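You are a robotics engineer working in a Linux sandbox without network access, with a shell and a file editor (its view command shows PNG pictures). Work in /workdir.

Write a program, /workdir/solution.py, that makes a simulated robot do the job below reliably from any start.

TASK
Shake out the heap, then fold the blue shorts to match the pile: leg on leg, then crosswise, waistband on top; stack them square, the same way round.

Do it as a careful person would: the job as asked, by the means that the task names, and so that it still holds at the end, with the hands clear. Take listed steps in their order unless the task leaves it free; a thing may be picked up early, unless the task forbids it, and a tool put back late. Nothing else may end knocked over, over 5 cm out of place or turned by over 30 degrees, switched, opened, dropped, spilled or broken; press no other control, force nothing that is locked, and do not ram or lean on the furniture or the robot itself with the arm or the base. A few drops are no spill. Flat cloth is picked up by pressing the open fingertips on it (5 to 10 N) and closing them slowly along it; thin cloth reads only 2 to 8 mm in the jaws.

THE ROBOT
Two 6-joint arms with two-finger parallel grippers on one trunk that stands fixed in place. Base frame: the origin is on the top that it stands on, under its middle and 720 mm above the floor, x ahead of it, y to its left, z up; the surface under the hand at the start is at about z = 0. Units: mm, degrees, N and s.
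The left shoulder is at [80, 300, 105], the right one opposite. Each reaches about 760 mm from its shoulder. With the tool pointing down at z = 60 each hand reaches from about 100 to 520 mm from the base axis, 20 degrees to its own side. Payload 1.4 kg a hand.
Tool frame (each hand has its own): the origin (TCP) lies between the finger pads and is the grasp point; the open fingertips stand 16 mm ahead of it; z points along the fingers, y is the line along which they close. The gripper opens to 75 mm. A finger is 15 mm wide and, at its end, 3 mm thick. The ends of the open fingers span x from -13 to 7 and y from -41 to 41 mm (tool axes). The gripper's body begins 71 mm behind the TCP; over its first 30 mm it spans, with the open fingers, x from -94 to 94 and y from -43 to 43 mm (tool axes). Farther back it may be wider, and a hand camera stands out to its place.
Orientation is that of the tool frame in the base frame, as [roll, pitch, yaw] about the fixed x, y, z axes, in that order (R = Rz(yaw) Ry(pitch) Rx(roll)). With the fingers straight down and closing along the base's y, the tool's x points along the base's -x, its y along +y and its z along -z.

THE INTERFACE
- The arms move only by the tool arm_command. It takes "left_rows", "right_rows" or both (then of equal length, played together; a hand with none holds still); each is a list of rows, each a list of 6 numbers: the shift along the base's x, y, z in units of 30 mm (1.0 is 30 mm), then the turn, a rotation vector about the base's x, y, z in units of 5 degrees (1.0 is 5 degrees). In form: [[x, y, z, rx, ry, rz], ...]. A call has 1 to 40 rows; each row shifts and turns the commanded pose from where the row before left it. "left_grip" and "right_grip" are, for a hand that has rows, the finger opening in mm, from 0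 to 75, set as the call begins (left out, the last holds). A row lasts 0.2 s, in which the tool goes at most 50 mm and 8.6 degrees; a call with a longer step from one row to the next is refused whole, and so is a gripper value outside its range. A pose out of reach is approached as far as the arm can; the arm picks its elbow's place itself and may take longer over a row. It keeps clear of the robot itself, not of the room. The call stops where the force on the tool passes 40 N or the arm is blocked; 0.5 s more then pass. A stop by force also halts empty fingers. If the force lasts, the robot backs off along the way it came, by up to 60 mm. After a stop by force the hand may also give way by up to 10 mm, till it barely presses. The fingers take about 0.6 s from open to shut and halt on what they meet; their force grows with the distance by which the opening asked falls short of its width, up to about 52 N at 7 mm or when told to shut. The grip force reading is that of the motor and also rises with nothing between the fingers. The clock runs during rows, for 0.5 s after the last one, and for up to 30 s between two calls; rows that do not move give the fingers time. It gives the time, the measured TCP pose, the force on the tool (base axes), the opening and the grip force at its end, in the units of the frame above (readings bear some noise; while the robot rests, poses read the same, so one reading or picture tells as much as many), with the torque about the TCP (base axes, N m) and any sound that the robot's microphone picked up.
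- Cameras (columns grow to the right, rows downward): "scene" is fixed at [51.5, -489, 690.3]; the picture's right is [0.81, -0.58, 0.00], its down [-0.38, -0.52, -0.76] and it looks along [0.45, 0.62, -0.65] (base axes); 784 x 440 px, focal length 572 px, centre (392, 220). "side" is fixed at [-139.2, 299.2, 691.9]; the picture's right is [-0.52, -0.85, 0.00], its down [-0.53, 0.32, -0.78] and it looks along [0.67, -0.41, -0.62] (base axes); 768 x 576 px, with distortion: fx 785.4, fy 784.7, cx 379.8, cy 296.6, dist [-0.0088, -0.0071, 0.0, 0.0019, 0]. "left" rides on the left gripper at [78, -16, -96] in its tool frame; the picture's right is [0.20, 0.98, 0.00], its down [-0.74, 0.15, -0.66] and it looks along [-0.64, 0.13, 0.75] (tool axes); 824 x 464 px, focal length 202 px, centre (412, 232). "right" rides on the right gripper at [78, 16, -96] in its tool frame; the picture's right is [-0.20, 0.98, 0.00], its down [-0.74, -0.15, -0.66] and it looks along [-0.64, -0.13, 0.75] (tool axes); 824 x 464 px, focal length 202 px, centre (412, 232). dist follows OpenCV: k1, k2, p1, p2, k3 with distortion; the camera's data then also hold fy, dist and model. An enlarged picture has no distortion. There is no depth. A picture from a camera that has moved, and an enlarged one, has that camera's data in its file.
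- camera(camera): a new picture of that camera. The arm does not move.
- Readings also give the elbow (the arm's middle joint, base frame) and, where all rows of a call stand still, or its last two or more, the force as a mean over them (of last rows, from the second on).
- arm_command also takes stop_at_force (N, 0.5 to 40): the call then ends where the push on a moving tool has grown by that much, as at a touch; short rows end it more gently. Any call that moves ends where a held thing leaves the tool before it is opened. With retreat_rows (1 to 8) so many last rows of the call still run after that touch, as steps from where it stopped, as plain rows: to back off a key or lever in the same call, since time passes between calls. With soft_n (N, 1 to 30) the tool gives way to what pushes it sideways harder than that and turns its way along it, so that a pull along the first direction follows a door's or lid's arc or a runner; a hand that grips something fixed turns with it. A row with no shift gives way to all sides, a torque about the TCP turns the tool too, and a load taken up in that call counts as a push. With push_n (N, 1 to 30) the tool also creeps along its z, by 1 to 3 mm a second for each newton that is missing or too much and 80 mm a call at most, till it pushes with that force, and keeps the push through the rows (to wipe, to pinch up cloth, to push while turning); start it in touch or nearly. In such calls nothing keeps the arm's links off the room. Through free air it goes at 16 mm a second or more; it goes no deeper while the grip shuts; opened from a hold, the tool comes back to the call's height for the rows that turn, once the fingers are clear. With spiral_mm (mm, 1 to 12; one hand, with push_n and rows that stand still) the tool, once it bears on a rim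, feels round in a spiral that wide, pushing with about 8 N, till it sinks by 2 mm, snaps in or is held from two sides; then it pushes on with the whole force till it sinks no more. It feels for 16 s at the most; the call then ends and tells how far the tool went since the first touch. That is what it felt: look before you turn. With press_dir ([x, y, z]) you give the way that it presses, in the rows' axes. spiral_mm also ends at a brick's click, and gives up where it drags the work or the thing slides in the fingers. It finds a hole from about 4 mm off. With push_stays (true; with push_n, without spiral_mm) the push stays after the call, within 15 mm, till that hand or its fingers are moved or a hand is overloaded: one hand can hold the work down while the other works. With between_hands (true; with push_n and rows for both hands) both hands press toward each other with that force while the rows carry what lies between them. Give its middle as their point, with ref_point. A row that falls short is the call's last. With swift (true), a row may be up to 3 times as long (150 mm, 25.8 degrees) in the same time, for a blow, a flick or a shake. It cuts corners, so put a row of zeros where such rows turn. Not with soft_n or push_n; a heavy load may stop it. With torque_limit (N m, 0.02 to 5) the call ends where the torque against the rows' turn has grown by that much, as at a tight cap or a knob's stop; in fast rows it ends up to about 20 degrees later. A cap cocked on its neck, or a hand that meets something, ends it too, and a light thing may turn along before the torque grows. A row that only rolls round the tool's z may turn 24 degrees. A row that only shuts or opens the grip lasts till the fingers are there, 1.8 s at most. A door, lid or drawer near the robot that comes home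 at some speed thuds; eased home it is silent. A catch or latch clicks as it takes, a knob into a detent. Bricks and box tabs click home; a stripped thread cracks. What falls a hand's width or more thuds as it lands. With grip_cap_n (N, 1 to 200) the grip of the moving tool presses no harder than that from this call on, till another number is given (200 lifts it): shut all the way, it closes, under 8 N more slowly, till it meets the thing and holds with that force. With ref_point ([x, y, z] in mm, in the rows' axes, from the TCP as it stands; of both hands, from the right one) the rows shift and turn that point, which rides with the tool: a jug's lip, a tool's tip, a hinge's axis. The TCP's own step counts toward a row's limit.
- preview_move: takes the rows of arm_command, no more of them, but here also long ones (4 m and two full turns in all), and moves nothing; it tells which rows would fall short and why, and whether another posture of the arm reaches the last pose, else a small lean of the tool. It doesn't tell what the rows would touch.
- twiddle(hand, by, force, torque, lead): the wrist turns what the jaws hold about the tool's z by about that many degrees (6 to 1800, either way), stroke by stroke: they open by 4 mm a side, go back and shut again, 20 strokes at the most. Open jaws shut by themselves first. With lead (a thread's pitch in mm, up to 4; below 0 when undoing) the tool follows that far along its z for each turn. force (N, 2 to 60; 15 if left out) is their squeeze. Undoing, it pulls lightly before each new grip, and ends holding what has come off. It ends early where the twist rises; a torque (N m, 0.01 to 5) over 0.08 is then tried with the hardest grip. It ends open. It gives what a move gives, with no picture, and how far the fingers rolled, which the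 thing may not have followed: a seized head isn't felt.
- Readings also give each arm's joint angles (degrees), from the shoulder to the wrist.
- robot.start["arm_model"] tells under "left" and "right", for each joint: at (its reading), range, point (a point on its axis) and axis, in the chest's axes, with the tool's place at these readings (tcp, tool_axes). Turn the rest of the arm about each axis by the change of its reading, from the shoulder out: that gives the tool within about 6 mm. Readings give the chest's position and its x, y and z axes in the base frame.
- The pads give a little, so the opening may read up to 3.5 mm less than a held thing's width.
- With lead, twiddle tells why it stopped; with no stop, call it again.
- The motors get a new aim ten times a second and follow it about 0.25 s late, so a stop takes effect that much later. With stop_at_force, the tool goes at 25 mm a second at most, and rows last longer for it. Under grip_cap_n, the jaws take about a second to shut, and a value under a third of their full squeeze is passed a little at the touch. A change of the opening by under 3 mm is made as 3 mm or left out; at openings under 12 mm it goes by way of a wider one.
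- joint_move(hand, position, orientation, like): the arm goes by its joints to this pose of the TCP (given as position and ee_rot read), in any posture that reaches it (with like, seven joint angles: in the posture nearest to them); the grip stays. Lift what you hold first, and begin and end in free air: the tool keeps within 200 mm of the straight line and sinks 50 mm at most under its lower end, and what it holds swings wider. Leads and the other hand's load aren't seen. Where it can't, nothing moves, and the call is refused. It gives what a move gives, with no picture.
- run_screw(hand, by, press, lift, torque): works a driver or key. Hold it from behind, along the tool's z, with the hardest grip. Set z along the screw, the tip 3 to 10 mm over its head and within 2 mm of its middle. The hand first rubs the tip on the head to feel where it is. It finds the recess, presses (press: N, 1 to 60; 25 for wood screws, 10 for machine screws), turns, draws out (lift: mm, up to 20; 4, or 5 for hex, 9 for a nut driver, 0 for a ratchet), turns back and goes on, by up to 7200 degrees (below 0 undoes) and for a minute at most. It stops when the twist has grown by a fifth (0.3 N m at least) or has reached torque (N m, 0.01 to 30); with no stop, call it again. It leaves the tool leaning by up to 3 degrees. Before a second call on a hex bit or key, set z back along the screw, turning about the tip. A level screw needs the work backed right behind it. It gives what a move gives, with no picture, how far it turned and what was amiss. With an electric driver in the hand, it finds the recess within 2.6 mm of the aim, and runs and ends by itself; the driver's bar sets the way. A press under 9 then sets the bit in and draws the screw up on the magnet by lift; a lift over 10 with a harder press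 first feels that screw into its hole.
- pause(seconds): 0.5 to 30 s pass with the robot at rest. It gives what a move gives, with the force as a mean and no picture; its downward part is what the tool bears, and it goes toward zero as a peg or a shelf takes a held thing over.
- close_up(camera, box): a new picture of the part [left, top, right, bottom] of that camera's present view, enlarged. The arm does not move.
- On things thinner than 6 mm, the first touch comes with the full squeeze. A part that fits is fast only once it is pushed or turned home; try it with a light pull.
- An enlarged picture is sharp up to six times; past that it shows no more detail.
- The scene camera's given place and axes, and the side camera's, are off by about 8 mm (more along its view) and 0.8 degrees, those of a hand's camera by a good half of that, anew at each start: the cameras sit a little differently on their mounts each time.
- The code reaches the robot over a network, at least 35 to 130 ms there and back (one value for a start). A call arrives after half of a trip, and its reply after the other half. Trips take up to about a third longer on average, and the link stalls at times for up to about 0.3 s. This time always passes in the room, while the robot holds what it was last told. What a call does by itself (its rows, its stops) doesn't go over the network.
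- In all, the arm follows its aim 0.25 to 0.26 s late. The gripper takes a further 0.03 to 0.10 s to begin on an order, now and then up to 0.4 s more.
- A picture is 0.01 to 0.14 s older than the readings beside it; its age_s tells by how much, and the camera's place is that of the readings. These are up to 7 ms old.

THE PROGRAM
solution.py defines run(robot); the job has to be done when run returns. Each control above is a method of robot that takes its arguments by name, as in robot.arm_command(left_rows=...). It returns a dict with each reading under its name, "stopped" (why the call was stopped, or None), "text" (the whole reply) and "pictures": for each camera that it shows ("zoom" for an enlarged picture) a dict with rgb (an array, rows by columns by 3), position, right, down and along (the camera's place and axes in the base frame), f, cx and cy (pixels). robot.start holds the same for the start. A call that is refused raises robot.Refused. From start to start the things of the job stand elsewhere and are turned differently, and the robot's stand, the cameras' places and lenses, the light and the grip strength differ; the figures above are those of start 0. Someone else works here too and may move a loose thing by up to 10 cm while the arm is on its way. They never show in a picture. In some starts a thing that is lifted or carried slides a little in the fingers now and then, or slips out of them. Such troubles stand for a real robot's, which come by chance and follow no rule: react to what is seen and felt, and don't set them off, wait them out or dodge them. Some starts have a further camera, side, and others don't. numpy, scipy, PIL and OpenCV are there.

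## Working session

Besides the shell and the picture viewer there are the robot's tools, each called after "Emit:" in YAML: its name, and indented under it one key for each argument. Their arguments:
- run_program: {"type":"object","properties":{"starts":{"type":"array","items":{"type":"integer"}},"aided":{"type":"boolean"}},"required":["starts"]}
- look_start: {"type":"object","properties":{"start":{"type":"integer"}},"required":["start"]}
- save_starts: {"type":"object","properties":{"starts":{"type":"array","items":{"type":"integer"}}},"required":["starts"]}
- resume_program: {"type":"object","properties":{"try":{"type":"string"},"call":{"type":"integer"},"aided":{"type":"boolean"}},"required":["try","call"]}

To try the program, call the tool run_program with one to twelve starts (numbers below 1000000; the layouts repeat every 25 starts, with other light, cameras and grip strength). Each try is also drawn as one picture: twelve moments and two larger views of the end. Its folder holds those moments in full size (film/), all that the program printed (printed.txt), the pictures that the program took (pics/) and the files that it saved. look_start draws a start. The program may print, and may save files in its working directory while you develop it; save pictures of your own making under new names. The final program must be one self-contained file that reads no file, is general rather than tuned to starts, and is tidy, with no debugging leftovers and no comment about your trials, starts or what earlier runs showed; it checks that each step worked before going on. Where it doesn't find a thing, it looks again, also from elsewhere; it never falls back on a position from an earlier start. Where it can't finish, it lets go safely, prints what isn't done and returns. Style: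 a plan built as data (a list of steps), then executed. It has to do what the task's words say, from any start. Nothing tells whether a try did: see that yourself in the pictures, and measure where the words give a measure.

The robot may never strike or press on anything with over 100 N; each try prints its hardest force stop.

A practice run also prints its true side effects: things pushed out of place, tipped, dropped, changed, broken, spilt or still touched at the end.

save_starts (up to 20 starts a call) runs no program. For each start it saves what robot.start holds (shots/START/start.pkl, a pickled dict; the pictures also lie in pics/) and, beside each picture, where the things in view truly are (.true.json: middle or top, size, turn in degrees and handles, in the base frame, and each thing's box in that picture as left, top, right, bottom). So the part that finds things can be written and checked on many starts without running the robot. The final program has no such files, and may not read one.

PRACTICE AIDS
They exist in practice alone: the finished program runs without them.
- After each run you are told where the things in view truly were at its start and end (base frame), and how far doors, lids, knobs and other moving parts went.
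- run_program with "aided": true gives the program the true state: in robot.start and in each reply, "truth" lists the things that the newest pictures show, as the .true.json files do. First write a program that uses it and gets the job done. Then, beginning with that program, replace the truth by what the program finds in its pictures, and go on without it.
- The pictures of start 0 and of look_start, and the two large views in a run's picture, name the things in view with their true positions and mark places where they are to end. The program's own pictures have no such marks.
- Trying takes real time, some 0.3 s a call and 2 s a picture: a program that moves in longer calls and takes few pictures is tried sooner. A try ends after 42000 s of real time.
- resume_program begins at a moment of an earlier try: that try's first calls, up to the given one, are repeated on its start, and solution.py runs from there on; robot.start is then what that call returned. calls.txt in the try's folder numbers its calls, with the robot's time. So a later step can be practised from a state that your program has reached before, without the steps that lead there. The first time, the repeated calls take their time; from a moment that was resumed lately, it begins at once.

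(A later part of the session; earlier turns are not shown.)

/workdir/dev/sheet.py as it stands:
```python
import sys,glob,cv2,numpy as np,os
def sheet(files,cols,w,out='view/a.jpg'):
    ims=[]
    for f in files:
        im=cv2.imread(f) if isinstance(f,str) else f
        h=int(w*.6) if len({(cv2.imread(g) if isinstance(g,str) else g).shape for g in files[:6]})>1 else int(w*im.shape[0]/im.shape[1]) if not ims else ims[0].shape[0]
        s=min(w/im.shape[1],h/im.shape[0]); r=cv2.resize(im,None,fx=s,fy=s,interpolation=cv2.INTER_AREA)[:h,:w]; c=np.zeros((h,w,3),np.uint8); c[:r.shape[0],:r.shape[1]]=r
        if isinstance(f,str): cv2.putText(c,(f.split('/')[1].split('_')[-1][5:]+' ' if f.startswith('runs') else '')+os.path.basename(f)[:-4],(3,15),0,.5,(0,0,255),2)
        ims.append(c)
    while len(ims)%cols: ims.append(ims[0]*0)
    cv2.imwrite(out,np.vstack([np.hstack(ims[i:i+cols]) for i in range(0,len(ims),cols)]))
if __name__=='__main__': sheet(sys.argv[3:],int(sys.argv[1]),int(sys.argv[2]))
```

```bash
cd /workdir; cat src/b_arms.py; ls runs | tail -20; ls dev
```

```text
# ---------------------------------------------------------------------------- the arms' geometry

BASES = np.array([[60.0, 300.0, 105.0], [60.0, -300.0, 105.0]])
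JOINT_LOW = np.array([-145.0, -84.0, 30.0, -20.0, -55.0, -115.0])
JOINT_HIGH = np.array([145.0, 114.0, 170.0, 85.0, 55.0, 115.0])
JOINT_SPRING = np.radians([80.0, 80.0, 80.0, 10.0, 10.0, 10.0]) * 1000  # N mm a degree
FINGERTIP = 16.0
PARKED = np.array([[30, -10, 80, 80, 0, 0], [-30, -10, 80, 80, 0, 0]], float)
# Balls that wrap an arm: twelve along its links, then those of the hand in tool axes.
HAND_BALLS = np.array([[[-40, 30, -75], [-40, -30, -75], [-25, 30, -35], [-25, -30, -35],
                        [0, 30, 5], [0, -30, 5], [25, -8 * side, -90], [78, -16 * side, -96],
                        [-75, 0, -90]] for side in (1, -1)], float)
BALL_RADII = np.array([45, 45, 35, 35, 58, 60, 48, 35, 40, 35, 54, 35,
                       35, 35, 20, 20, 10, 10, 12, 22, 20], float)
OFF_THE_TABLE = [4, 8, 9, 12, 13, 19, 20]


def skeleton(q):
    """Fingertip places, tool axes and ball centres for joint angles of shape (..., 2, 6)."""
    axes = spin(2, q[..., 0])
    shoulder = BASES + 20 * axes[..., 0]
    elbow = shoulder + 264 * (axes @ spin(1, q[..., 1]))[..., 2]
    wrist = elbow + 252.25 * (axes @ spin(1, q[..., 1] + q[..., 2] - 13.76))[..., 2]
    axes = axes @ spin(1, q[..., 1:4].sum(-1))
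    knuckle = wrist + 74 * axes[..., 2]
    motor = knuckle - 50 * axes[..., 0]
    axes = axes @ spin(0, q[..., 4]) @ spin(2, q[..., 5])
    tcp = knuckle + 166.2 * axes[..., 2] + 43.95 * axes[..., 0]
    links = [0 * tcp + BASES - 70 * UP]
    links += [shoulder + (elbow - shoulder) * t for t in (0, 1 / 3, 2 / 3)]
    links += [elbow + (wrist - elbow) * t for t in (0, 0.25, 0.5, 0.75, 1)]
    links += [knuckle, motor, knuckle + 50 * axes[..., 2]]
    hand = tcp[..., None, :] + HAND_BALLS @ np.swapaxes(axes, -1, -2)
    return tcp + FINGERTIP * axes[..., 2], axes, np.concatenate([np.stack(links, -2), hand], -2)


class Body:
    """The arms as they truly stand, their joints being off from the readings by these errors.

    The readings are zeroed so that they nearly give the hands' true places in the home posture.
    """

    def __init__(self, home, errors=0.0):
        self.home, self.errors = home, errors
        self.shift = 0.85 * (skeleton(home)[0] - skeleton(home + errors)[0])

    def __call__(self, q):
        tips, axes, balls = skeleton(q + self.errors)
        return tips + self.shift, axes, balls + self.shift[..., None, :]


def facing(axes):
    """The way a hand faces, away from its camera, once it is swung to point straight down."""
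    return np.degrees(np.arctan2(-axes[..., 1, 0] - axes[..., 0, 1],
                                 axes[..., 1, 1] - axes[..., 0, 0]))


@dataclass
class Aim:
    """A place for the fingertips, and how the hand should stand there as far as it can."""
    point: np.ndarray
    yaw: float             # the way it faces; the jaws close across that
    level: float = 0.0     # 1 where the jaws may slant no more than the lean asks
    lean: tuple = (0, 0)   # the level part of the way that the fingers point


class Planner:
    """Finds joint angles for both arms that keep clear of the robot, the table and the pile."""

    def __init__(self, body):
        self.body = body
        # Middle, radius and height of what stands on the table; at first the arms' own plates.
        self.bumps = [(base[:2], 110, 25) for base in BASES]

    def misfit(self, q, aims, near):
        """What is wrong with postures (n, 2, 6): the faults, and what is only less good."""
        tips, axes, balls = self.body(q)
        # The robot guards itself by the readings, so the arms are kept clear by those too.
        both = np.array([balls, skeleton(q)[2]])
        apart = norm(both[:, :, 0, 3:, None] - both[:, :, 1, None, 3:]).min(0)
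        apart -= BALL_RADII[3:, None] + BALL_RADII[3:]
        own = norm(both[..., 9:, None, :] - both[..., None, :4, :]).min(0)
        own -= BALL_RADII[9:, None] + BALL_RADII[:4]
        pole = norm(both[..., :2]).min(0) - BALL_RADII
        out = ((balls[:, :, 9] - BASES)[..., :2] * along(q[..., 0])).sum(-1)
        body = balls[:, :, OFF_THE_TABLE]
        height = body[..., 2] - BALL_RADII[OFF_THE_TABLE]
        for middle, radius, top in self.bumps:
            height = height - top * np.clip((radius + 60 - norm(body[..., :2] - middle)) / 60, 0, 1)
        angles = np.array([q, q + self.body.errors])
        # High up, where the arms move fast, an elbow that is nearly straight could snap through.
        low = JOINT_LOW + np.clip((tips[..., 2:] - 370) / 5, 0, 16) * np.eye(6)[2]
        hinges = [3 * (low - angles.min(0)), 3 * (angles.max(0) - JOINT_HIGH),
                  0.3 * (38 - apart.min(1)), 0.3 * (38 - apart.min(2)), 0.3 * (38 - own.min(3)),
                  0.3 * (90 - pole), 38 - out, 0.05 * (75 - out), 0.5 * (16 - height)]
        faults = [np.maximum(h, 0).reshape(len(q), -1) for h in hinges]
        wishes = []
        for h in (0, 1):
            aim = aims.get(h)
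            wishes.append((q[:, h] - near[h]) * (0.01 if aim else 0.1))
            if aim:
                slant = axes[:, h, None, :, 1] @ at(aim.lean, -1)
                faults += [tips[:, h] - aim.point, 40 * aim.level * slant]
                wishes += [2.5 * (axes[:, h, :, 2] - unit(at(aim.lean, -1))), q[:, h, 4:5] / 50,
                           (1.2 + 4 * aim.level) * (along(facing(axes[:, h])) - along(aim.yaw))]
        return np.hstack(faults), np.hstack(wishes)

    def solve(self, q, aims, near=None, rounds=8):
        """The best posture for the aims, from q on; a hand with no aim stays at near."""
        near = q if near is None else near
        probes = np.vstack([np.zeros(12), 0.02 * np.eye(12)]).reshape(13, 2, 6)
        for _ in range(rounds):
            r = np.hstack(self.misfit(q + probes, aims, near))
            slope = (r[1:] - r[0]) / 0.02
            steps = [np.linalg.solve(slope @ slope.T + d * np.eye(12), -slope @ r[0])
                     for d in (0.001, 0.005, 0.03, 0.3, 5.0)]
            trials = q + np.reshape(steps, (-1, 2, 6))
            mend = np.linalg.solve(slope @ slope.T + 0.3 * np.eye(12), slope)
            mends = np.hstack(self.misfit(trials, aims, near)) @ mend.T
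            trials = np.concatenate([trials, trials - mends.reshape(-1, 2, 6), [q]])
            costs = (np.hstack(self.misfit(trials, aims, near)) ** 2).sum(1)
            q = trials[costs.argmin()]
            if costs[-1] - costs.min() < 0.003:
                break
        return q

    def cost(self, q, aims):
        faults, wishes = self.misfit(q[None], aims, q)
        return (faults ** 2).sum(), (wishes ** 2).sum()

    def afresh(self, q, aims, tilt=0.0):
        """Like solve, but from where each aimed hand would stand alone, tilted outward so far."""
        guess = q.copy()
        for h, aim in aims.items():
            out, alone = aim.point[:2] - BASES[h, :2], PARKED.copy()
            far = np.clip(norm(out), 200, 600)
            roll = np.clip(wrap(heading(out) - aim.yaw), -110, 110)
            alone[h] = [heading(out), far / 6 - 25, 130 - far / 7, 70, 0, roll]
            lean = np.add(aim.lean, np.tan(np.radians(tilt)) * unit(out))
            guess[h] = self.solve(alone, {h: replace(aim, lean=lean)})[h]
        return self.solve(guess, aims, rounds=25)


# ---------------------------------------------------------------------------- moving the arms

SENSES = np.array([[-1, 1, 1, 1, -1, -1], [1, 1, 1, 1, 1, 1]])  # of the joints' readings
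ZEROS = np.array([0, 0, 0, 0, 90, 0])
STRAIGHT = 12  # an elbow that reads less has snapped through, and rows can't bring it back
ADRIFT = 1.3  # a free hand with more lag than this has a command other than reckoned
SHORTFALL = re.compile(r"(left|right) hand .*?row (\d+).*?short by ([\d.]+) mm and ([\d.]+) deg")


def eased(length, step):
    """Fractions of a way, one for each row, that start and end gently."""
    count = int(np.ceil(1.3 * length / step)) + 1
    t = np.arange(1, count + 1) / count
    return 0.4 * t + 0.6 * t * t * (3 - 2 * t)


class Arms:
    """Plays joint paths as rows, and makes up for the give in the joints."""

    def __init__(self, robot):
        self.robot, self.reading = robot, robot.start
        self.q = self.measured()      # where the arms are meant to be
        self.bias = np.zeros((2, 6))  # what is added to that in the commands
        self.sent = self.measured()   # where the commands stand
        self.unsure = set()           # the hands for which that is only a guess
        self.planner = Planner(Body(self.q))

    @property
    def body(self):
        return self.planner.body

    def measured(self):
        angles = np.array([self.reading[name + "_joint angles"] for name in HANDS])
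        return (np.delete(angles, 2, axis=1) - ZEROS) * SENSES

    def tips(self):
        return self.body(self.measured())[0]

    def width(self, h):
        return self.reading[HANDS[h] + "_grip_width"]

    def strain(self, hands=(0, 1)):
        return max(norm(self.reading[HANDS[h] + "_wrist_force"]) for h in hands)

    def aim(self, h):
        tips, axes, _ = self.body(self.q)
        return Aim(tips[h], facing(axes[h]))

    @staticmethod
    def rows(path):
        tips, axes, _ = skeleton(np.array(path))
        shifts = np.diff(tips - FINGERTIP * axes[..., 2], axis=0)
        turns = Rotation.from_matrix((axes[1:] @ np.swapaxes(axes[:-1], -1, -2)).reshape(-1, 3, 3))
        return np.dstack([shifts / 30, turns.as_rotvec(degrees=True).reshape(-1, 2, 3) / 5])

    @staticmethod
    def size(rows):
        """How long rows are, 1 being the longest plain row."""
        return np.maximum(norm(rows[..., :3]) / 1.63, norm(rows[..., 3:]) / 1.68).max(-1)

    def lag(self):
        """How far each hand is from its command, as a row's shift plus its turn."""
        return norm(self.rows([self.sent, self.measured()]).reshape(2, 2, 3)).sum(1) + 1e-6

    def play(self, path, grips=None, bias=None, swift=False, **options):
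        """Goes through the postures, one a row, while the bias fades to the one given."""
        bias = self.bias if bias is None else bias
        ahead = list(path + np.linspace(self.bias, bias, len(path) + 1)[1:])
        options.update({HANDS[h] + "_grip": width for h, width in (grips or {}).items()})
        self.q, self.bias, stops = path[-1], bias, 0
        while ahead:
            for h in np.flatnonzero(self.measured()[:, 2] < STRAIGHT):
                log("snapped", h)
                self.anchor(h, ahead[0])
            way, goals = [self.sent], [0]
            for i, q in enumerate(ahead):
                parts = int(self.size(self.rows([way[-1], q]))[0] / (2.7 if swift else 0.9)) + 1
                way += list(np.linspace(way[-1], q, parts + 1)[1:])
                goals += [i] * parts
            reached = goals[self.send(way[:41], options)]
            if not self.reading["stopped"]:
                ahead = ahead[reached + 1:]
                continue
            # An arm that only trailed too far behind is led on from where it has got to.
            self.sent, self.unsure = self.measured(), {0, 1}
            ahead, swift, stops = ahead[reached:], False, stops + 1
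            if stops > 2 or "blocked" not in self.reading["stopped"] or self.strain() > 15:
                self.q, self.bias = self.measured(), np.zeros((2, 6))
                raise Trouble(f"the arms were stopped ({self.reading['stopped']})")

    def send(self, way, options):
        """Makes one call of a way; gives the number of rows that it ran."""
        rows = self.rows(way)
        call = {name + "_rows": rows[:, h].tolist() for h, name in enumerate(HANDS)}
        if self.size(rows).max() > 1:
            call["swift"] = True
        self.reading = self.robot.arm_command(**call, **options)
        misses = SHORTFALL.findall(self.reading["text"])
        count = min((int(miss[1]) for miss in misses), default=len(rows))
        self.sent = way[count].copy()
        for name, _, mm, degrees in misses:
            h, short = HANDS.index(name), float(mm) / 30 + float(degrees) / 5
            self.sent[h] += (self.measured() - self.sent)[h] * short / max(short, self.lag()[h])
            self.unsure.add(h)
        return count

    def anchor(self, h, q):
        """Sets a hand's command to a posture outright, as rows can only shift it."""
        tips, axes, _ = skeleton(q)
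        try:
            self.reading = self.robot.joint_move(
                hand=HANDS[h], position=(tips[h] - FINGERTIP * axes[h, :, 2]).tolist(),
                orientation=Rotation.from_matrix(axes[h]).as_euler("xyz", degrees=True).tolist(),
                like=np.insert(q[h] * SENSES[h] + ZEROS, 2, 0).tolist())
        except self.robot.Refused:
            log("anchor refused")
            self.sent[h] = self.measured()[h]
        else:
            self.sent[h] = q[h]
            self.unsure.discard(h)
        log("anchor", h, self.lag().round(2))

    def wait(self, rows=1, grips=None, **options):
        self.play([self.q] * rows, grips, **options)

    def travel(self, goal, grips=None, clear=130):
        """Takes empty hands to a posture, keeping the fingertips high on the way."""
        start = self.q

        def postures(t, lead):
            shares = t[:, None] + np.outer(t * (1 - t), [lead, -lead])
            return start + (goal - start) * shares[..., None]

        # One arm goes ahead of the other where that keeps them farther apart.
        fine = np.linspace(0, 1, 21)
        lead = min((0, 0.5, -0.5, 1, -1), key=lambda lead: 30 * abs(lead) + (
            self.planner.misfit(postures(fine, lead), {}, start)[0] ** 2).sum())
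        ends = self.body(np.array([start, goal]))[0]
        path = []
        for q in postures(eased(self.size(self.rows(postures(fine, lead))).sum(), 2.0), lead)[:-1]:
            tips, axes, _ = self.body(q)
            least = np.minimum(clear, (ends[..., 2] + 1.5 * norm((tips - ends)[..., :2])).min(0))
            aims = {h: Aim(at(tips[h], least[h]), facing(axes[h]), lean=axes[h, :2, 2])
                    for h in (0, 1) if tips[h, 2] < least[h] - 1}
            path.append(self.planner.solve(q, aims))
        self.play(path + [goal], grips, np.zeros((2, 6)), swift=True)
        for h in grips or ():
            if h in self.unsure or self.lag()[h] > ADRIFT:
                log("adrift", h, self.lag().round(2))
                self.anchor(h, goal)

    def route(self, stops, step, q=None):
        """Postures that take the fingertips straight from stop to stop, each {hand: Aim}."""
        q = near = self.q if q is None else q
        tips, axes, _ = self.body(q)
        hands = list(stops[0])
        first = {h: replace(stops[0][h], point=tips[h], yaw=facing(axes[h])) for h in hands}
        table = np.array([[np.r_[s[h].point, s[h].yaw, s[h].level, s[h].lean] for h in hands]
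                          for s in [first] + stops])
        table[..., 3] = np.unwrap(table[..., 3], period=360, axis=0)
        legs = np.diff(table, axis=0)
        marks = np.r_[0, np.cumsum((norm(legs[..., :3]) + abs(legs[..., 3])).max(1) + 1e-6)]
        path = []
        for mark in eased(marks[-1], step) * marks[-1]:
            row = np.apply_along_axis(lambda v: np.interp(mark, marks, v), 0, table)
            aims = {h: Aim(v[:3], v[3], v[4] ** 4, v[5:]) for h, v in zip(hands, row)}
            near = np.array([q[h] if h in aims else near[h] for h in (0, 1)])
            q = self.planner.solve(q, aims, near)
            path.append(q)
        return path

    def carry(self, stops, step=40, grips=None, keep_bias=False):
        bias = self.bias.copy()
        if not keep_bias:
            bias[list(stops[0])] = 0
        self.play(self.route(stops, step), grips, bias, swift=step > 40)

    def settle(self, hands, within=2.5, tries=3):
        """Leads the commands on until the hands have got to where they are meant to be."""
        for _ in range(tries):
            lag = self.q - self.measured()
            off = norm(self.tips() - self.body(self.q)[0]) + abs(lag[:, 3:5]).max(1)
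            late = [h for h in hands if off[h] > within + 1]
            if not late or self.strain(hands) > 12:
                return
            bias = self.bias.copy()
            bias[late] = np.clip(bias + lag, -6, 6)[late]
            self.play([self.q], bias=bias)

    def press(self, aims, force):
        """Sets the fingertips down, leading each joint on by what gives a push straight down."""
        path = self.route([aims], 15)
        nudged = path[-1] + np.eye(6)[:, None, :] * 0.1
        rise = (self.body(nudged)[0] - self.body(path[-1])[0])[..., 2].T / np.radians(0.1)
        bias = self.bias.copy()
        bias[list(aims)] -= (force * rise / JOINT_SPRING)[list(aims)]
        self.play(path + path[-1:], bias=bias)


043_start379
043_start380
043_start387
043_start394
043_start395
043_start396
043_start398
043_start399
044_start423
044_start424
044_start425
044_start426
044_start427
044_start428
044_start429
044_start430
044_start431
044_start432
044_start433
044_start434
__pycache__
ba.py
ba2.py
build.py
cal1.py
cal2.py
calcmp.py
core.py
cv.py
data.py
dr.py
ed.py
ends.py
es.py
exp.py
gr.py
hem.py
hov.py
ipinch.py
joff.py
jp.py
kin.py
last.py
lg.sh
looksearch.py
m.py
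m2.py
mi.py
mk.sh
mock.py
mock2.py
mw.py
pv.py
res.sh
rg.py
rig.py
sag.py
sheet.py
smoke.py
spy.py
st.py
sum.sh
survey.py
survey2.py
t.py
t2.py
t_pin.py
tg.py
tops.py
views.pkl
vis.py
vs.py
wb.py
we.py
wrapper.py
zs.py
```

```bash
cd /workdir; cat dev/res.sh; cat dev/ends.py | head -60; cat dev/wrapper.py; cat dev/es.py; ls runs/044_start428 runs/044_start428/film; ls runs/043_start399
```

```text
D=$(ls -d runs/$1_*); date; sed 's/array//g; s/  */ /g; s/\.0\b//g' $D/log.txt | grep -E "^(TRY|grips|hang|placed|let|TROUBLE|span|halved|state)" | cut -c1-220
import sys,glob; sys.path.insert(0,'/workdir/dev')
from sheet import *
sheet([cv2.imread(f) for r in sys.argv[1:] for f in sorted(glob.glob(f'runs/{r}_*/v*end.jpg'))],4,400)
import sys; sys.path.insert(0,'/workdir/dev')
from exp import *
def run(robot):
    carry_out(Exp(robot),PLAN,(Trouble,robot.Refused))
# es.py RUN cols width [starts] : last right-camera picture of each try, from above at the stack's height
import sys,glob,json; sys.path.insert(0,'/workdir/dev')
from sheet import *
run,cols,w=sys.argv[1:4]; ims=[]
for dr in [f'runs/{run}_start{s}' for s in sys.argv[4:]] or sorted(glob.glob(f'runs/{run}_*')):
    f=sorted(glob.glob(dr+'/pics/*_right.png'))[-1]; d=json.load(open(f[:-3]+'json')); im=cv2.imread(f)
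    def top(c,h,st):
        X,Y=np.meshgrid(np.arange(c[0]+h,c[0]-h,-st),np.arange(c[1]+h,c[1]-h,-st),indexing='ij'); P=np.dstack([X,Y,0*X+50])-d['position']
        k=P@np.array([d['right'],d['down'],d['along']]).T; uv=(k[...,:2]/np.maximum(k[...,2:],1)*d['f']+[d['cx'],d['cy']]).astype('f4')
        return cv2.remap(im,uv,None,cv2.INTER_CUBIC),X,Y
    o,X,Y=top((400,-280),300,3.); m=o[...,0].astype(int)-o[...,2]>25; c=(X[m].mean(),Y[m].mean()) if m.any() else (400,-280)
    o=top(c,210,1.)[0]; cv2.putText(o,dr.split('start')[1],(3,18),0,.7,(0,255,255),2); ims.append(o)
sheet(ims,int(cols),int(w))
runs/044_start428:
calls.txt
film
film.png
pics
printed.txt
solution.py

runs/044_start428/film:
00_0s.png
01_18s.png
02_38s.png
03_55s.png
04_75s.png
05_100s.png
06_125s.png
07_150s.png
08_177s.png
09_203s.png
10_240s.png
11_281s.png
calls.pkl
calls.txt
errs.pkl
film
film.png
log.txt
pics
printed.txt
solution.py
v00_heap.jpg
v00_heap.pkl
v01_first.jpg
v01_first.pkl
v02_MI.jpg
v02_MI.pkl
v03_half.jpg
v03_half.pkl
v04_end.jpg
v04_end.pkl
v05_end.jpg
v05_end.pkl
```

```bash
cd /workdir; cat dev/data.py dev/spy.py dev/vs.py dev/st.py dev/zs.py dev/mk.sh dev/sum.sh; cat src/c_pics.py
```

```text
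import sys,os,time; sys.path.insert(0,'/workdir/dev')
from tops import *; from core import *
np.set_printoptions(suppress=True,precision=1,linewidth=200)
class Run:
    def __init__(s,run,start):
        s.d=f'/workdir/runs/{run}_start{start}'; s.C=calls(s.d); s.start=start; s.marks=None; s.cache=pickle.load(open(s.d+'/errs.pkl','rb')) if os.path.exists(s.d+'/errs.pkl') else {}
        s.shots=[n for n,c in s.C.items() if c[1]=='camera' and c[2]['camera'] in HANDS]; s.zooms=[n for n,c in s.C.items() if c[1]=='close_up']; s.ref=[k for k in s.shots if k<(s.zooms or [99])[0]]
    def q(s,n):
        r=[c[3] for k,c in s.C.items() if k<=n and 'left_joint angles' in c[3]][-1]; a=np.array([r[h+'_joint angles'] for h in HANDS]); return (np.delete(a,2,1)-[0,0,0,0,90,0])*[[-1,1,1,1,-1,-1],[1]*6]
    def raw0(s,n): return Picture(load(s.C[n][4]),HANDS.index(s.C[n][2]['camera']),s.q(n),s.q(0))
    def errors(s):
        if 'E' not in s.cache: s.survey()
        return s.cache['E']
    def body(s,n): return Body(s.q(0),s.errors()[:,:6])(s.q(n))
    def raw(s,n): p=s.raw0(n); return p.corrected(s.errors()[p.h].copy())
    def hovers(s):
        out=[]; import re
        for l in open(s.d+'/log.txt'):
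            if l.startswith('pinch'): pts={int(h):np.array(eval(p))[:2] for h,p in re.findall(r'(\d): \(array\((\[.*?\])',l)}
            if ' camera ' in l: n=int(l.split()[0][1:])
            if l.startswith('shift'): h=int(l.split()[1]); out.append((n,h,pts[h],l.strip()[8:]))
        return out
    def save(s): pickle.dump(s.cache,open(s.d+'/errs.pkl','wb'))
    def survey(s):
        P=[s.raw0(n) for n in s.ref]; E=np.zeros((2,12)); E[:,6:9]=[mount_error(P[h::2]) for h in(0,1)]; s.marks=[Landmarks(p.corrected(E[p.h].copy())) for p in P]
        if 'E' in s.cache:
            for n,p in zip(s.ref,P): p.corrected(s.cache[n])
        else: s.cache['E']=E+true_up(s.marks,lasting=LASTING); s.cache.update({n:p.errors for n,p in zip(s.ref,P)}); s.save()
    def pic(s,n):
        p=s.raw(n); m=max(k for k in s.shots if k<=n and s.C[k][2]['camera']==HANDS[p.h])
        if m not in s.cache:
            if not s.marks: s.survey()
            q=s.raw(m); true_up([Landmarks(q)],s.marks); s.cache[m]=q.errors; s.save()
        return p.corrected(s.cache[m])
    def truth(s,n,name='blue shorts'):
        for k in range(n,-1,-1):
            for t in s.C[k][3].get('truth') or []:
                if t['name']==name and not(name=='folded shorts' and t['centre'][2]<25): return t
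def show(g,rgb): return np.ascontiguousarray(rgb[::-1,::-1,::-1])
def px(g,p): return (2*g.half-g.cells(p))[...,::-1].round().astype(np.int32)
def mark(im,g,p,t,col=(0,0,255)): x,y=px(g,p); cv2.circle(im,(int(x),int(y)),2,col,-1); cv2.putText(im,t,(int(x)+3,int(y)),0,.6,col,2)
def poly(im,g,P,col=(0,255,255),closed=True): cv2.polylines(im,[px(g,np.array(P))],closed,col,1)
def rect(t): return np.array(t['centre'][:2])+np.array([[1,1],[1,-1],[-1,-1],[-1,1]])*t['size'][:2]/2@spin(2,t['yaw'])[:2,:2].T
def label(im,t): cv2.putText(im,t,(5,22),0,.7,(0,0,0),4); cv2.putText(im,t,(5,22),0,.7,(0,255,255),2); return im

def saved(run,start,name):
    """the views that the program drew"""
    R=Run(run,start); out=[]
    for f in sorted(glob.glob(f'{R.d}/v*_{name}*.pkl')):
        n,mid,half,z,poses=pickle.load(open(f,'rb'))[:5]; pics=[R.raw(k) for k in [k for k in R.zooms if k<=n][-len(poses):]]
        for p,c in zip(pics,poses): p.place,p.axes=c
        t=R.truth(7,'folded shorts'); g=Grid(mid,half,2.); v=View(g,pics,z,grown(filled(g,Frame(Frame(np.array(t['centre'][:2]),t['yaw']-90).place([-136,-145]),t['yaw']-90).place(FOLDED)),12)&(z<20)); v.n=n; v.R=R; out.append(v)
    return out
import time,pickle,os,numpy as np,builtins
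np.set_printoptions(suppress=True,precision=1,linewidth=200)
def log(*a):
    with open('log.txt','a') as f: builtins.print(*a,file=f)
def start_no():
    try: return int(os.getcwd().split('start')[-1].split('_')[0])
    except ValueError: return int(os.environ.get('START',0))
class Spy:
    """logs every call; keeps the newest truth"""
    def __init__(s,robot):
        s.r=robot; s.start=robot.start; s.Refused=robot.Refused; s.n=0; s.t0=time.time(); s.truth={}; s.keep(robot.start); s.c0=time.process_time(); s.rec=open('calls.pkl','wb'); s.dump('start',{},robot.start)
    def dump(s,name,kw,r): pickle.dump((s.n,name,kw,{k:v for k,v in r.items() if k!='pictures'}),s.rec); s.rec.flush()
    def keep(s,r):
        for t in r.get('truth') or []:
            if not(t['name']=='folded shorts' and t['centre'][2]<25): s.truth[t['name']]=t
    def __getattr__(s,name):
        def call(**kw):
            cpu=time.process_time()-s.c0
            r=getattr(s.r,name)(**kw); s.n+=1; s.keep(r); s.dump(name,kw,r)
            head=f"#{s.n} t={r.get('time_s')} real={time.time()-s.t0:.0f} cpu={cpu:.2f}"
            if name in('camera','close_up'):
                log(head,name,*kw.values(),*[(np.array(t['own_corners']+[t['neck']]).astype(int).tolist(),t['lies_open'],t['top_z']) for t in r.get('truth') or [] if t['name']=='blue shorts' and 'neck' in t])
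            else:
                extra=[l for l in r['text'].split('\n') if l and not l.startswith(('time_s','left_','right_','chest','left joints','right joints'))]
                log(head,len(kw.get('left_rows',[])),{k:v for k,v in kw.items() if 'rows' not in k} or '',*[f"{h[0].upper()}{np.array(r[h+'_position']).round()} F{np.array(r[h+'_wrist_force']).round()} w{r[h+'_grip_width']}/{r[h+'_gripper_force']:.0f}" for h in('left','right')],'n%s'%np.int32(s.truth.get('blue shorts',{}).get('neck',[])),'STOP '+str(r['stopped']) if r['stopped'] else '',*extra)
            s.c0=time.process_time()
            return r
        return call
# vs.py RUN cols width name[,name] [starts...] : sheet of the program's drawn views
import sys,glob,os; sys.path.insert(0,'/workdir/dev')
from sheet import *
run,cols,w,names=sys.argv[1:5]; ds=[f'runs/{run}_start{s}' for s in sys.argv[5:]] or sorted(glob.glob(f'runs/{run}_*'),key=lambda d:int(d.split('start')[1].split('_')[0]))
if os.path.exists('view/a.jpg'): os.remove('view/a.jpg')
sheet([cv2.resize(cv2.imread(f),(361,341)) if int(w)<=361 else cv2.imread(f) for d in ds for f in sorted(glob.glob(d+'/v*.jpg')) if any(n in f.split('/')[-1] for n in names.split(','))],int(cols),int(w))
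# st.py RUN cols width starts : every look at the stack (third picture of each), from above
import sys,glob,json; sys.path.insert(0,'/workdir/dev')
from sheet import *
run,cols,w=sys.argv[1:4]; ims=[]
for s in sys.argv[4:]:
    dr=f'runs/{run}_start{s}'; F=sorted(glob.glob(dr+'/pics/*_right.png'),key=lambda f:int(f.split('/')[-1].split('_')[0]))
    c=None
    ref=np.array(json.load(open(F[-1][:-3]+'json'))['position'])
    F=[f for f in F if np.linalg.norm(np.array(json.load(open(f[:-3]+'json'))['position'])-ref)<25]
    for f in F:
        d=json.load(open(f[:-3]+'json')); im=cv2.imread(f)
        def top(c,h,st):
            X,Y=np.meshgrid(np.arange(c[0]+h,c[0]-h,-st),np.arange(c[1]+h,c[1]-h,-st),indexing='ij'); P=np.dstack([X,Y,0*X+50])-d['position']
            k=P@np.array([d['right'],d['down'],d['along']]).T; uv=(k[...,:2]/np.maximum(k[...,2:],1)*d['f']+[d['cx'],d['cy']]).astype('f4')
            return cv2.remap(im,uv,None,cv2.INTER_CUBIC),X,Y
        if c is None:
            o,X,Y=top((400,-280),300,3.); m=o[...,0].astype(int)-o[...,2]>25; c=(X[m].mean(),Y[m].mean()) if m.any() else (400,-280)
        o=top(c,210,1.)[0]; cv2.putText(o,s+' '+f.split('/')[-1][:3],(3,18),0,.7,(0,255,255),2); ims.append(o)
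sheet(ims,int(cols),int(w))
# zs.py RUN cols width starts... : top-down views from the zoom pictures of an unaided try (left camera first)
import sys,glob,json; sys.path.insert(0,'/workdir/dev')
from sheet import *
run,cols,w=sys.argv[1:4]; ims=[]
for s in sys.argv[4:]:
    Z=sorted(glob.glob(f'runs/{run}_start{s}/pics/*_zoom.png'))[::2]
    for f in Z:
        d=json.load(open(f[:-3]+'json')); im=cv2.imread(f)
        X,Y=np.meshgrid(np.arange(740,60,-2.),np.arange(480,-240,-2.),indexing='ij'); P=np.dstack([X,Y,0*X+3])-d['position']
        c=P@np.array([d['right'],d['down'],d['along']]).T; uv=(c[...,:2]/np.maximum(c[...,2:],1)*d['f']+[d['cx'],d['cy']]).astype('f4')
        o=cv2.remap(im,uv,None,cv2.INTER_LINEAR); cv2.putText(o,f"{s} {f.split('/')[-1][:3]}",(3,16),0,.55,(0,255,255),2); ims.append(o)
sheet(ims,int(cols),int(w))
for s in "$@"; do python3 dev/mock2.py $s; echo == $s; grep -v "camera\|shift\|pressed\|shut" /tmp/mock/log.txt | awk '/TROUBLE/{print;next} /^pinch/{if($2>6)print;next} {for(i=1;i<=NF;i++) if($i=="fault" && ($(i+1)>100 || $(i+3)>28)) print}' | sed 's/F\[0 0 0\]//g' | cut -c1-240; done
for d in runs/$1_*; do printf "${d##*start} "; sed 's/array//g; s/  */ /g; s/\.0\b//g; s/, /,/g; s/\[ /[/g' $d/log.txt | grep -E "^($2)" | cut -c1-200 | sed "s/'//g" | tr '\n' '|'; echo; done
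# ---------------------------------------------------------------------------- pictures

def blueness(rgb):
    rgb = rgb.astype(np.float32) + 8
    return np.log(2 * rgb[..., 2] / (rgb[..., 0] + rgb[..., 1]))


def blurred(layer, cells):
    return cv2.GaussianBlur(layer.astype(np.float32), (0, 0), cells)


def disc(radius):
    size = 2 * int(round(radius)) + 1
    return cv2.getStructuringElement(cv2.MORPH_ELLIPSE, (size, size))


def grown(mask, radius):
    """A mask grown by so many cells, or shrunk if they are fewer than none."""
    change = cv2.dilate if radius > 0 else cv2.erode
    return change(mask.astype(np.uint8), disc(abs(radius))) > 0


class Grid:
    """Square cells on the table around a middle; rows run along the heading given."""

    def __init__(self, middle, half, cell, angle=0.0):
        self.middle, self.cell = np.asarray(middle, float)[:2], cell
        self.axes = np.array([along(angle), along(angle + 90)])
        self.half = (np.ones(2) * half / cell).astype(int)
        self.shape = tuple(2 * self.half + 1)
        self.points = self.place(np.stack(np.indices(self.shape), -1))

    def place(self, cells):
        return self.middle + (cells - self.half) * self.cell @ self.axes

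    def cells(self, points):
        return (np.asarray(points)[..., :2] - self.middle) @ self.axes.T / self.cell + self.half

    def raised(self, z):
        return np.dstack([self.points, np.zeros(self.shape) + z])

    def read(self, layer, points):
        cells = np.clip(np.rint(self.cells(points)).astype(int), 0, 2 * self.half)
        return layer[cells[..., 0], cells[..., 1]]

    def outline(self, mask):
        """Points 2 mm apart, anticlockwise round the largest patch."""
        found, _ = cv2.findContours(mask.astype(np.uint8), cv2.RETR_EXTERNAL, cv2.CHAIN_APPROX_NONE)
        line = self.place(max(found, key=cv2.contourArea)[:, 0, ::-1])
        line = (np.roll(line, 1, 0) + 2 * line + np.roll(line, -1, 0)) / 4
        way = np.r_[0, np.cumsum(norm(np.diff(line, axis=0)))]
        return np.stack([np.interp(np.arange(0, way[-1], 2), way, v) for v in line.T], 1)


class Picture:
    """A picture from a hand's camera, with that camera's place, axes (as columns) and lens."""

    def __init__(self, data, h, q, home):
        self.h, self.q, self.home = h, q, home
        self.rgb = np.ascontiguousarray(data["rgb"], np.uint8)
        self.place = np.array(data["position"], float)
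        self.axes = np.array([data["right"], data["down"], data["along"]], float).T
        self.focus, self.centre = data["f"], np.array([data["cx"], data["cy"]], float)
        blue, red = blueness(self.rgb[::4, ::4]).ravel(), self.rgb[::4, ::4, 0].ravel()
        warm = blue <= max(-0.12, blue.min())
        wood = warm & (red >= np.percentile(red[warm], 75))
        self.wood_blue, self.wood_red = np.median(blue[wood]), np.median(red[wood])
        tips, axes, balls = skeleton(q)
        self.mount = (self.place - tips[h]) @ axes[h], axes[h].T @ self.axes
        self.errors = np.zeros(12)
        self.agreement = 0.0  # the share of its features that lie where other pictures have them
        self.clear = np.ones(self.rgb.shape[:2], np.uint8)  # 0 where an arm is in the way
        for ball in [*balls[h, :4], *balls[1 - h, :9]]:
            depth = (ball - self.place) @ self.axes[:, 2]
            if depth > 80:
                middle = tuple(int(v) for v in self.pixels(ball))
                cv2.circle(self.clear, middle, int(self.focus * 55 / depth), 0, -1)

    def camera(self, errors):
        """The camera's place and axes, given the errors of six joints, its seat and its turn."""
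        tips, axes, _ = Body(self.home, errors[..., None, :6])(self.q)
        tip, tool = tips[..., self.h, :], axes[..., self.h, :, :]
        turn = Rotation.from_rotvec(errors[..., 9:], degrees=True).as_matrix()
        seat = (tool * (self.mount[0] + errors[..., None, 6:9])).sum(-1)
        return tip + seat, tool @ turn @ self.mount[1]

    def corrected(self, errors):
        self.errors, (self.place, self.axes) = errors, self.camera(errors)
        return self

    def pixels(self, points):
        seen = (points - self.place) @ self.axes
        return self.centre + self.focus * seen[..., :2] / np.maximum(seen[..., 2:], 1e-2)

    def rays(self, pixels):
        """Directions in the camera's own axes."""
        flat = (pixels - self.centre) / self.focus
        return unit(np.concatenate([flat, np.ones_like(flat[..., :1])], -1))

    def sample(self, points):
        """The colours in which points appear, and which of them are in view."""
        uv = self.pixels(points).astype(np.float32)
        inside = cv2.remap(self.clear, uv, None, cv2.INTER_NEAREST) > 0
        return cv2.remap(self.rgb, uv, None, cv2.INTER_LINEAR, None, cv2.BORDER_REPLICATE), inside

    def sort(self, points):
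        """1 where points appear on blue cloth, -1 where on wood, 0 where hidden or unseen."""
        rgb, inside = self.sample(points)
        rgb = cv2.GaussianBlur(rgb, (0, 0), 0.7)
        blue = blueness(rgb) - self.wood_blue
        cloth = grown(grown(blue > 0.43, -1), 2) & (blue > 0.3)
        wood = grown((blue < 0.15) & (rgb[..., 0] > 0.42 * self.wood_red), 1) & ~cloth
        return (1.0 * cloth - wood).astype(np.float32) * inside

    def lines(self, points):
        """How much a raster of points, 1 mm apart, looks like thin dark lines on the cloth."""
        shade = blurred(np.log(self.sample(points)[0][..., 1:].sum(-1) + 10), 1)
        dark = cv2.morphologyEx(shade, cv2.MORPH_BLACKHAT, disc(4))
        return np.minimum(dark, 0.1) * grown(self.sort(points) > 0, -3)


class View:
    """Cloth at one height, as from above: it is where no picture shows wood."""

    def __init__(self, grid, pictures, z=3.0, barred=False):
        self.grid, self.pictures, self.z = grid, pictures, z
        self.open = ~(np.zeros(grid.shape, bool) | barred)
        votes = np.array([picture.sort(grid.raised(z)) for picture in pictures])
        self.sorts = np.where(votes.min(0) < 0, -1, votes.max(0)).astype(np.float32)
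        blue = grown(grown((self.sorts > 0) & self.open, -2), 2)
        count, labels, stats, _ = cv2.connectedComponentsWithStats(blue.astype(np.uint8))
        if count < 2 or stats[1:, 4].max() * grid.cell ** 2 < 8000:
            raise Trouble("no blue cloth is in view")
        self.cloth = grown(labels == 1 + stats[1:, 4].argmax(), 2) & (self.sorts > 0)
        self.points = grid.points[self.cloth]
        self.area = len(self.points) * grid.cell ** 2
        self.outline = grid.outline(self.cloth)

    def bends(self):
        """For each point of the outline, the heading out of the cloth and the angle it makes."""
        before, after = (heading(np.roll(self.outline, k, 0) - self.outline) for k in (11, -11))
        angles = (before - after) % 360
        return after + angles / 2 + 180, angles

    def corners(self):
        """Tip and outward direction of each corner of the outline."""
        headings, angles = self.bends()
        sharpest = np.min([np.roll(angles, k) for k in range(-9, 10)], 0)
        free = self.grid.read(grown(self.sorts < 0, 5), self.outline)
        return [(self.outline[i], along(headings[i]))
                for i in np.flatnonzero((angles <= sharpest) & (angles < 135) & free)]

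    def lines(self, grid):
        return np.max([picture.lines(grid.raised(self.z)) for picture in self.pictures], 0)

    def creases(self, points):
        """How strongly the cloth's colour changes at these points, as at an edge or a fold."""
        low, high = points.reshape(-1, 2).min(0), points.reshape(-1, 2).max(0)
        fine = Grid((low + high) / 2, (high - low) / 2 + 10, 1.0)
        layers = []
        for picture in self.pictures:
            rgb, seen = picture.sample(fine.raised(self.z))
            shade = blurred(np.log(rgb[..., 1:].sum(-1) + 10), 1)
            change = cv2.morphologyEx(shade, cv2.MORPH_GRADIENT, disc(2))
            layers.append(change * grown(seen, -4))
        return fine.read(np.max(layers, 0), points)
```

```bash
cd /workdir; python3 dev/es.py 044 4 400; cp view/a.jpg view/b.jpg; python3 dev/es.py 043 4 400; ls -d runs/04* | tr '\n' ' '
```

```text
runs/040_start375 runs/040_start376 runs/040_start377 runs/040_start378 runs/040_start379 runs/040_start380 runs/040_start400 runs/040_start401 runs/040_start404 runs/040_start405 runs/040_start409 runs/040_start410 runs/041_start380 runs/041_start409 runs/042_start381 runs/042_start382 runs/042_start383 runs/042_start384 runs/042_start385 runs/042_start386 runs/042_start387 runs/042_start389 runs/042_start390 runs/042_start391 runs/042_start392 runs/042_start393 runs/043_start375 runs/043_start376 runs/043_start377 runs/043_start378 runs/043_start379 runs/043_start380 runs/043_start387 runs/043_start394 runs/043_start395 runs/043_start396 runs/043_start398 runs/043_start399 runs/044_start423 runs/044_start424 runs/044_start425 runs/044_start426 runs/044_start427 runs/044_start428 runs/044_start429 runs/044_start430 runs/044_start431 runs/044_start432 runs/044_start433 runs/044_start434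 
```

View /workdir/view/b.jpg

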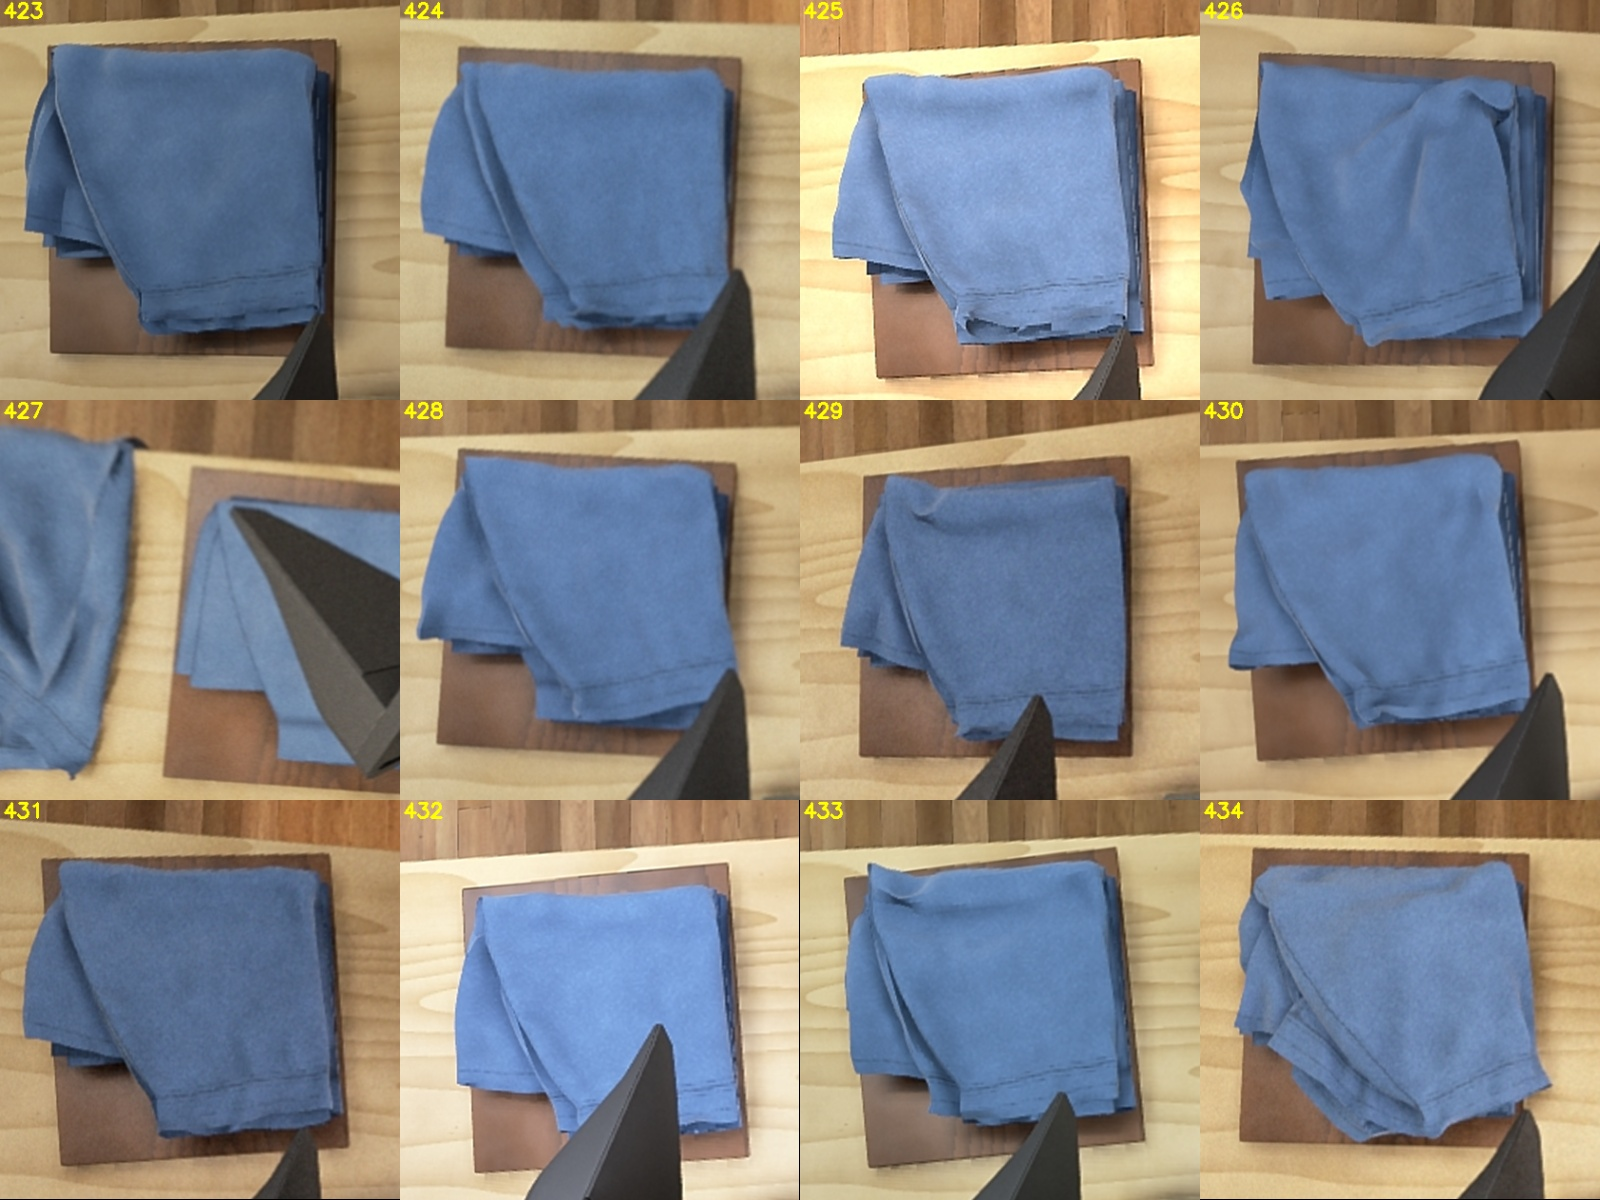

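View /workdir/view/a.jpg

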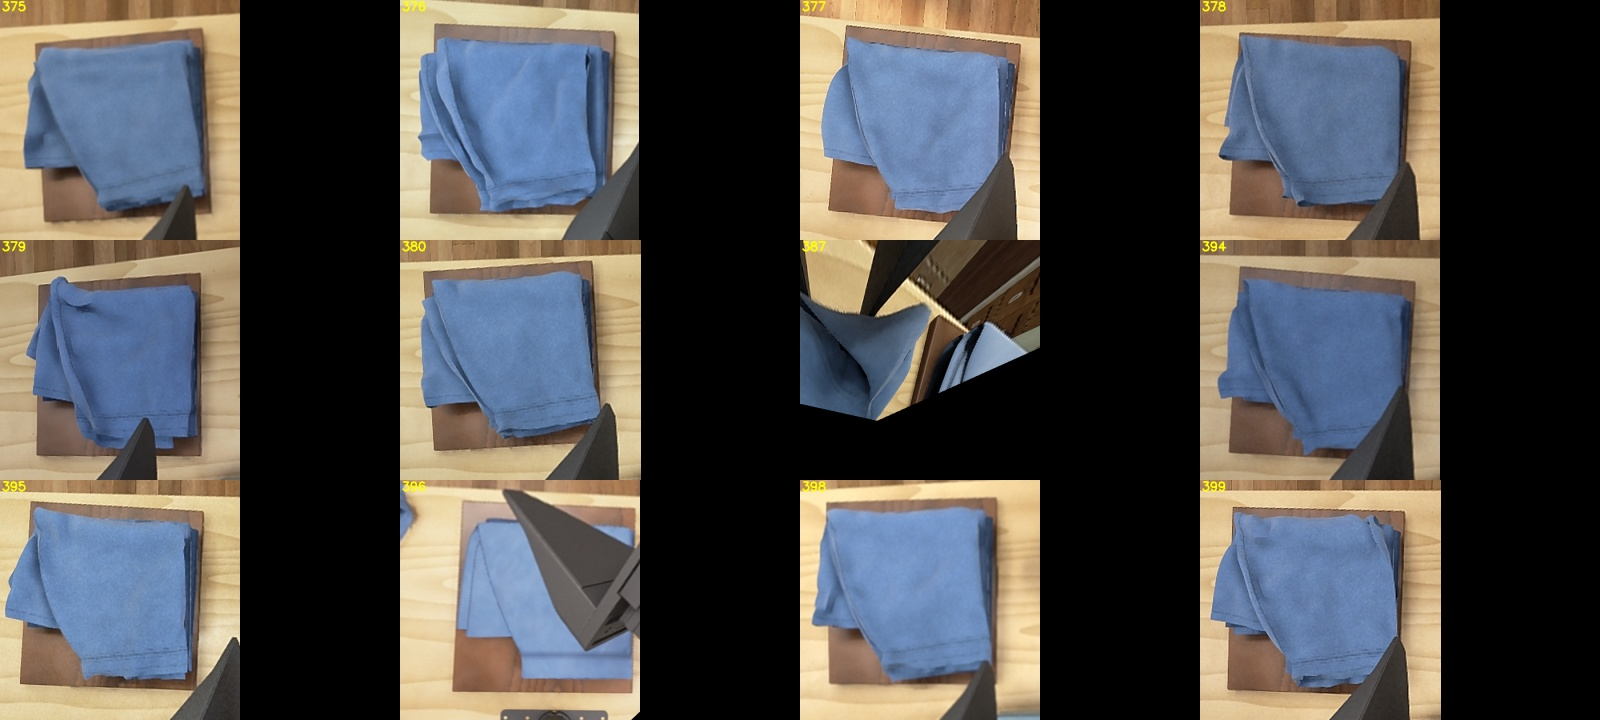

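```bash
cd /workdir; python3 dev/zs.py 044 6 270 427 426 428; cat runs/044_start427/printed.txt runs/044_start426/printed.txt runs/044_start428/printed.txt
```

```text
Could not fold leg on leg: the jaws did not catch all of the cloth.
Could not fold leg on leg: the legs do not lie on each other.
Could not spread the shorts by their waistband: the hands held only a part of the waistband.
Could not spread the shorts by their waistband: the jaws did not catch all of the cloth.
Could not spread the shorts by their waistband: the hands held only a part of the waistband.
Could not spread the shorts by their waistband: the hands held only a part of the waistband.
Could not spread the shorts by their waistband: the hands held only a part of the waistband.
Could not spread the shorts by their waistband: the jaws did not catch all of the cloth.
Could not spread the shorts by their waistband: the hands held only a part of the waistband.
Could not spread the shorts by their waistband: the hands held only a part of the waistband.
Could not spread the shorts by their waistband: the hands held only a part of the waistband.
Could not spread the shorts by their waistband: the hands held only a part of the waistband.
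Not done: spread the shorts by their waistband; lay the legs side by side; fold leg on leg; see where the pile is; fold crosswise onto the pile; lay the legs' side on the pile's; smooth the shorts; have the stack square.
Could not spread the shorts by their waistband: the hands held only a part of the waistband.
The shorts lie folded on the pile.
Could not have the stack square: an edge of the shorts lies 33 mm from the pile's.
Not done: have the stack square.
```

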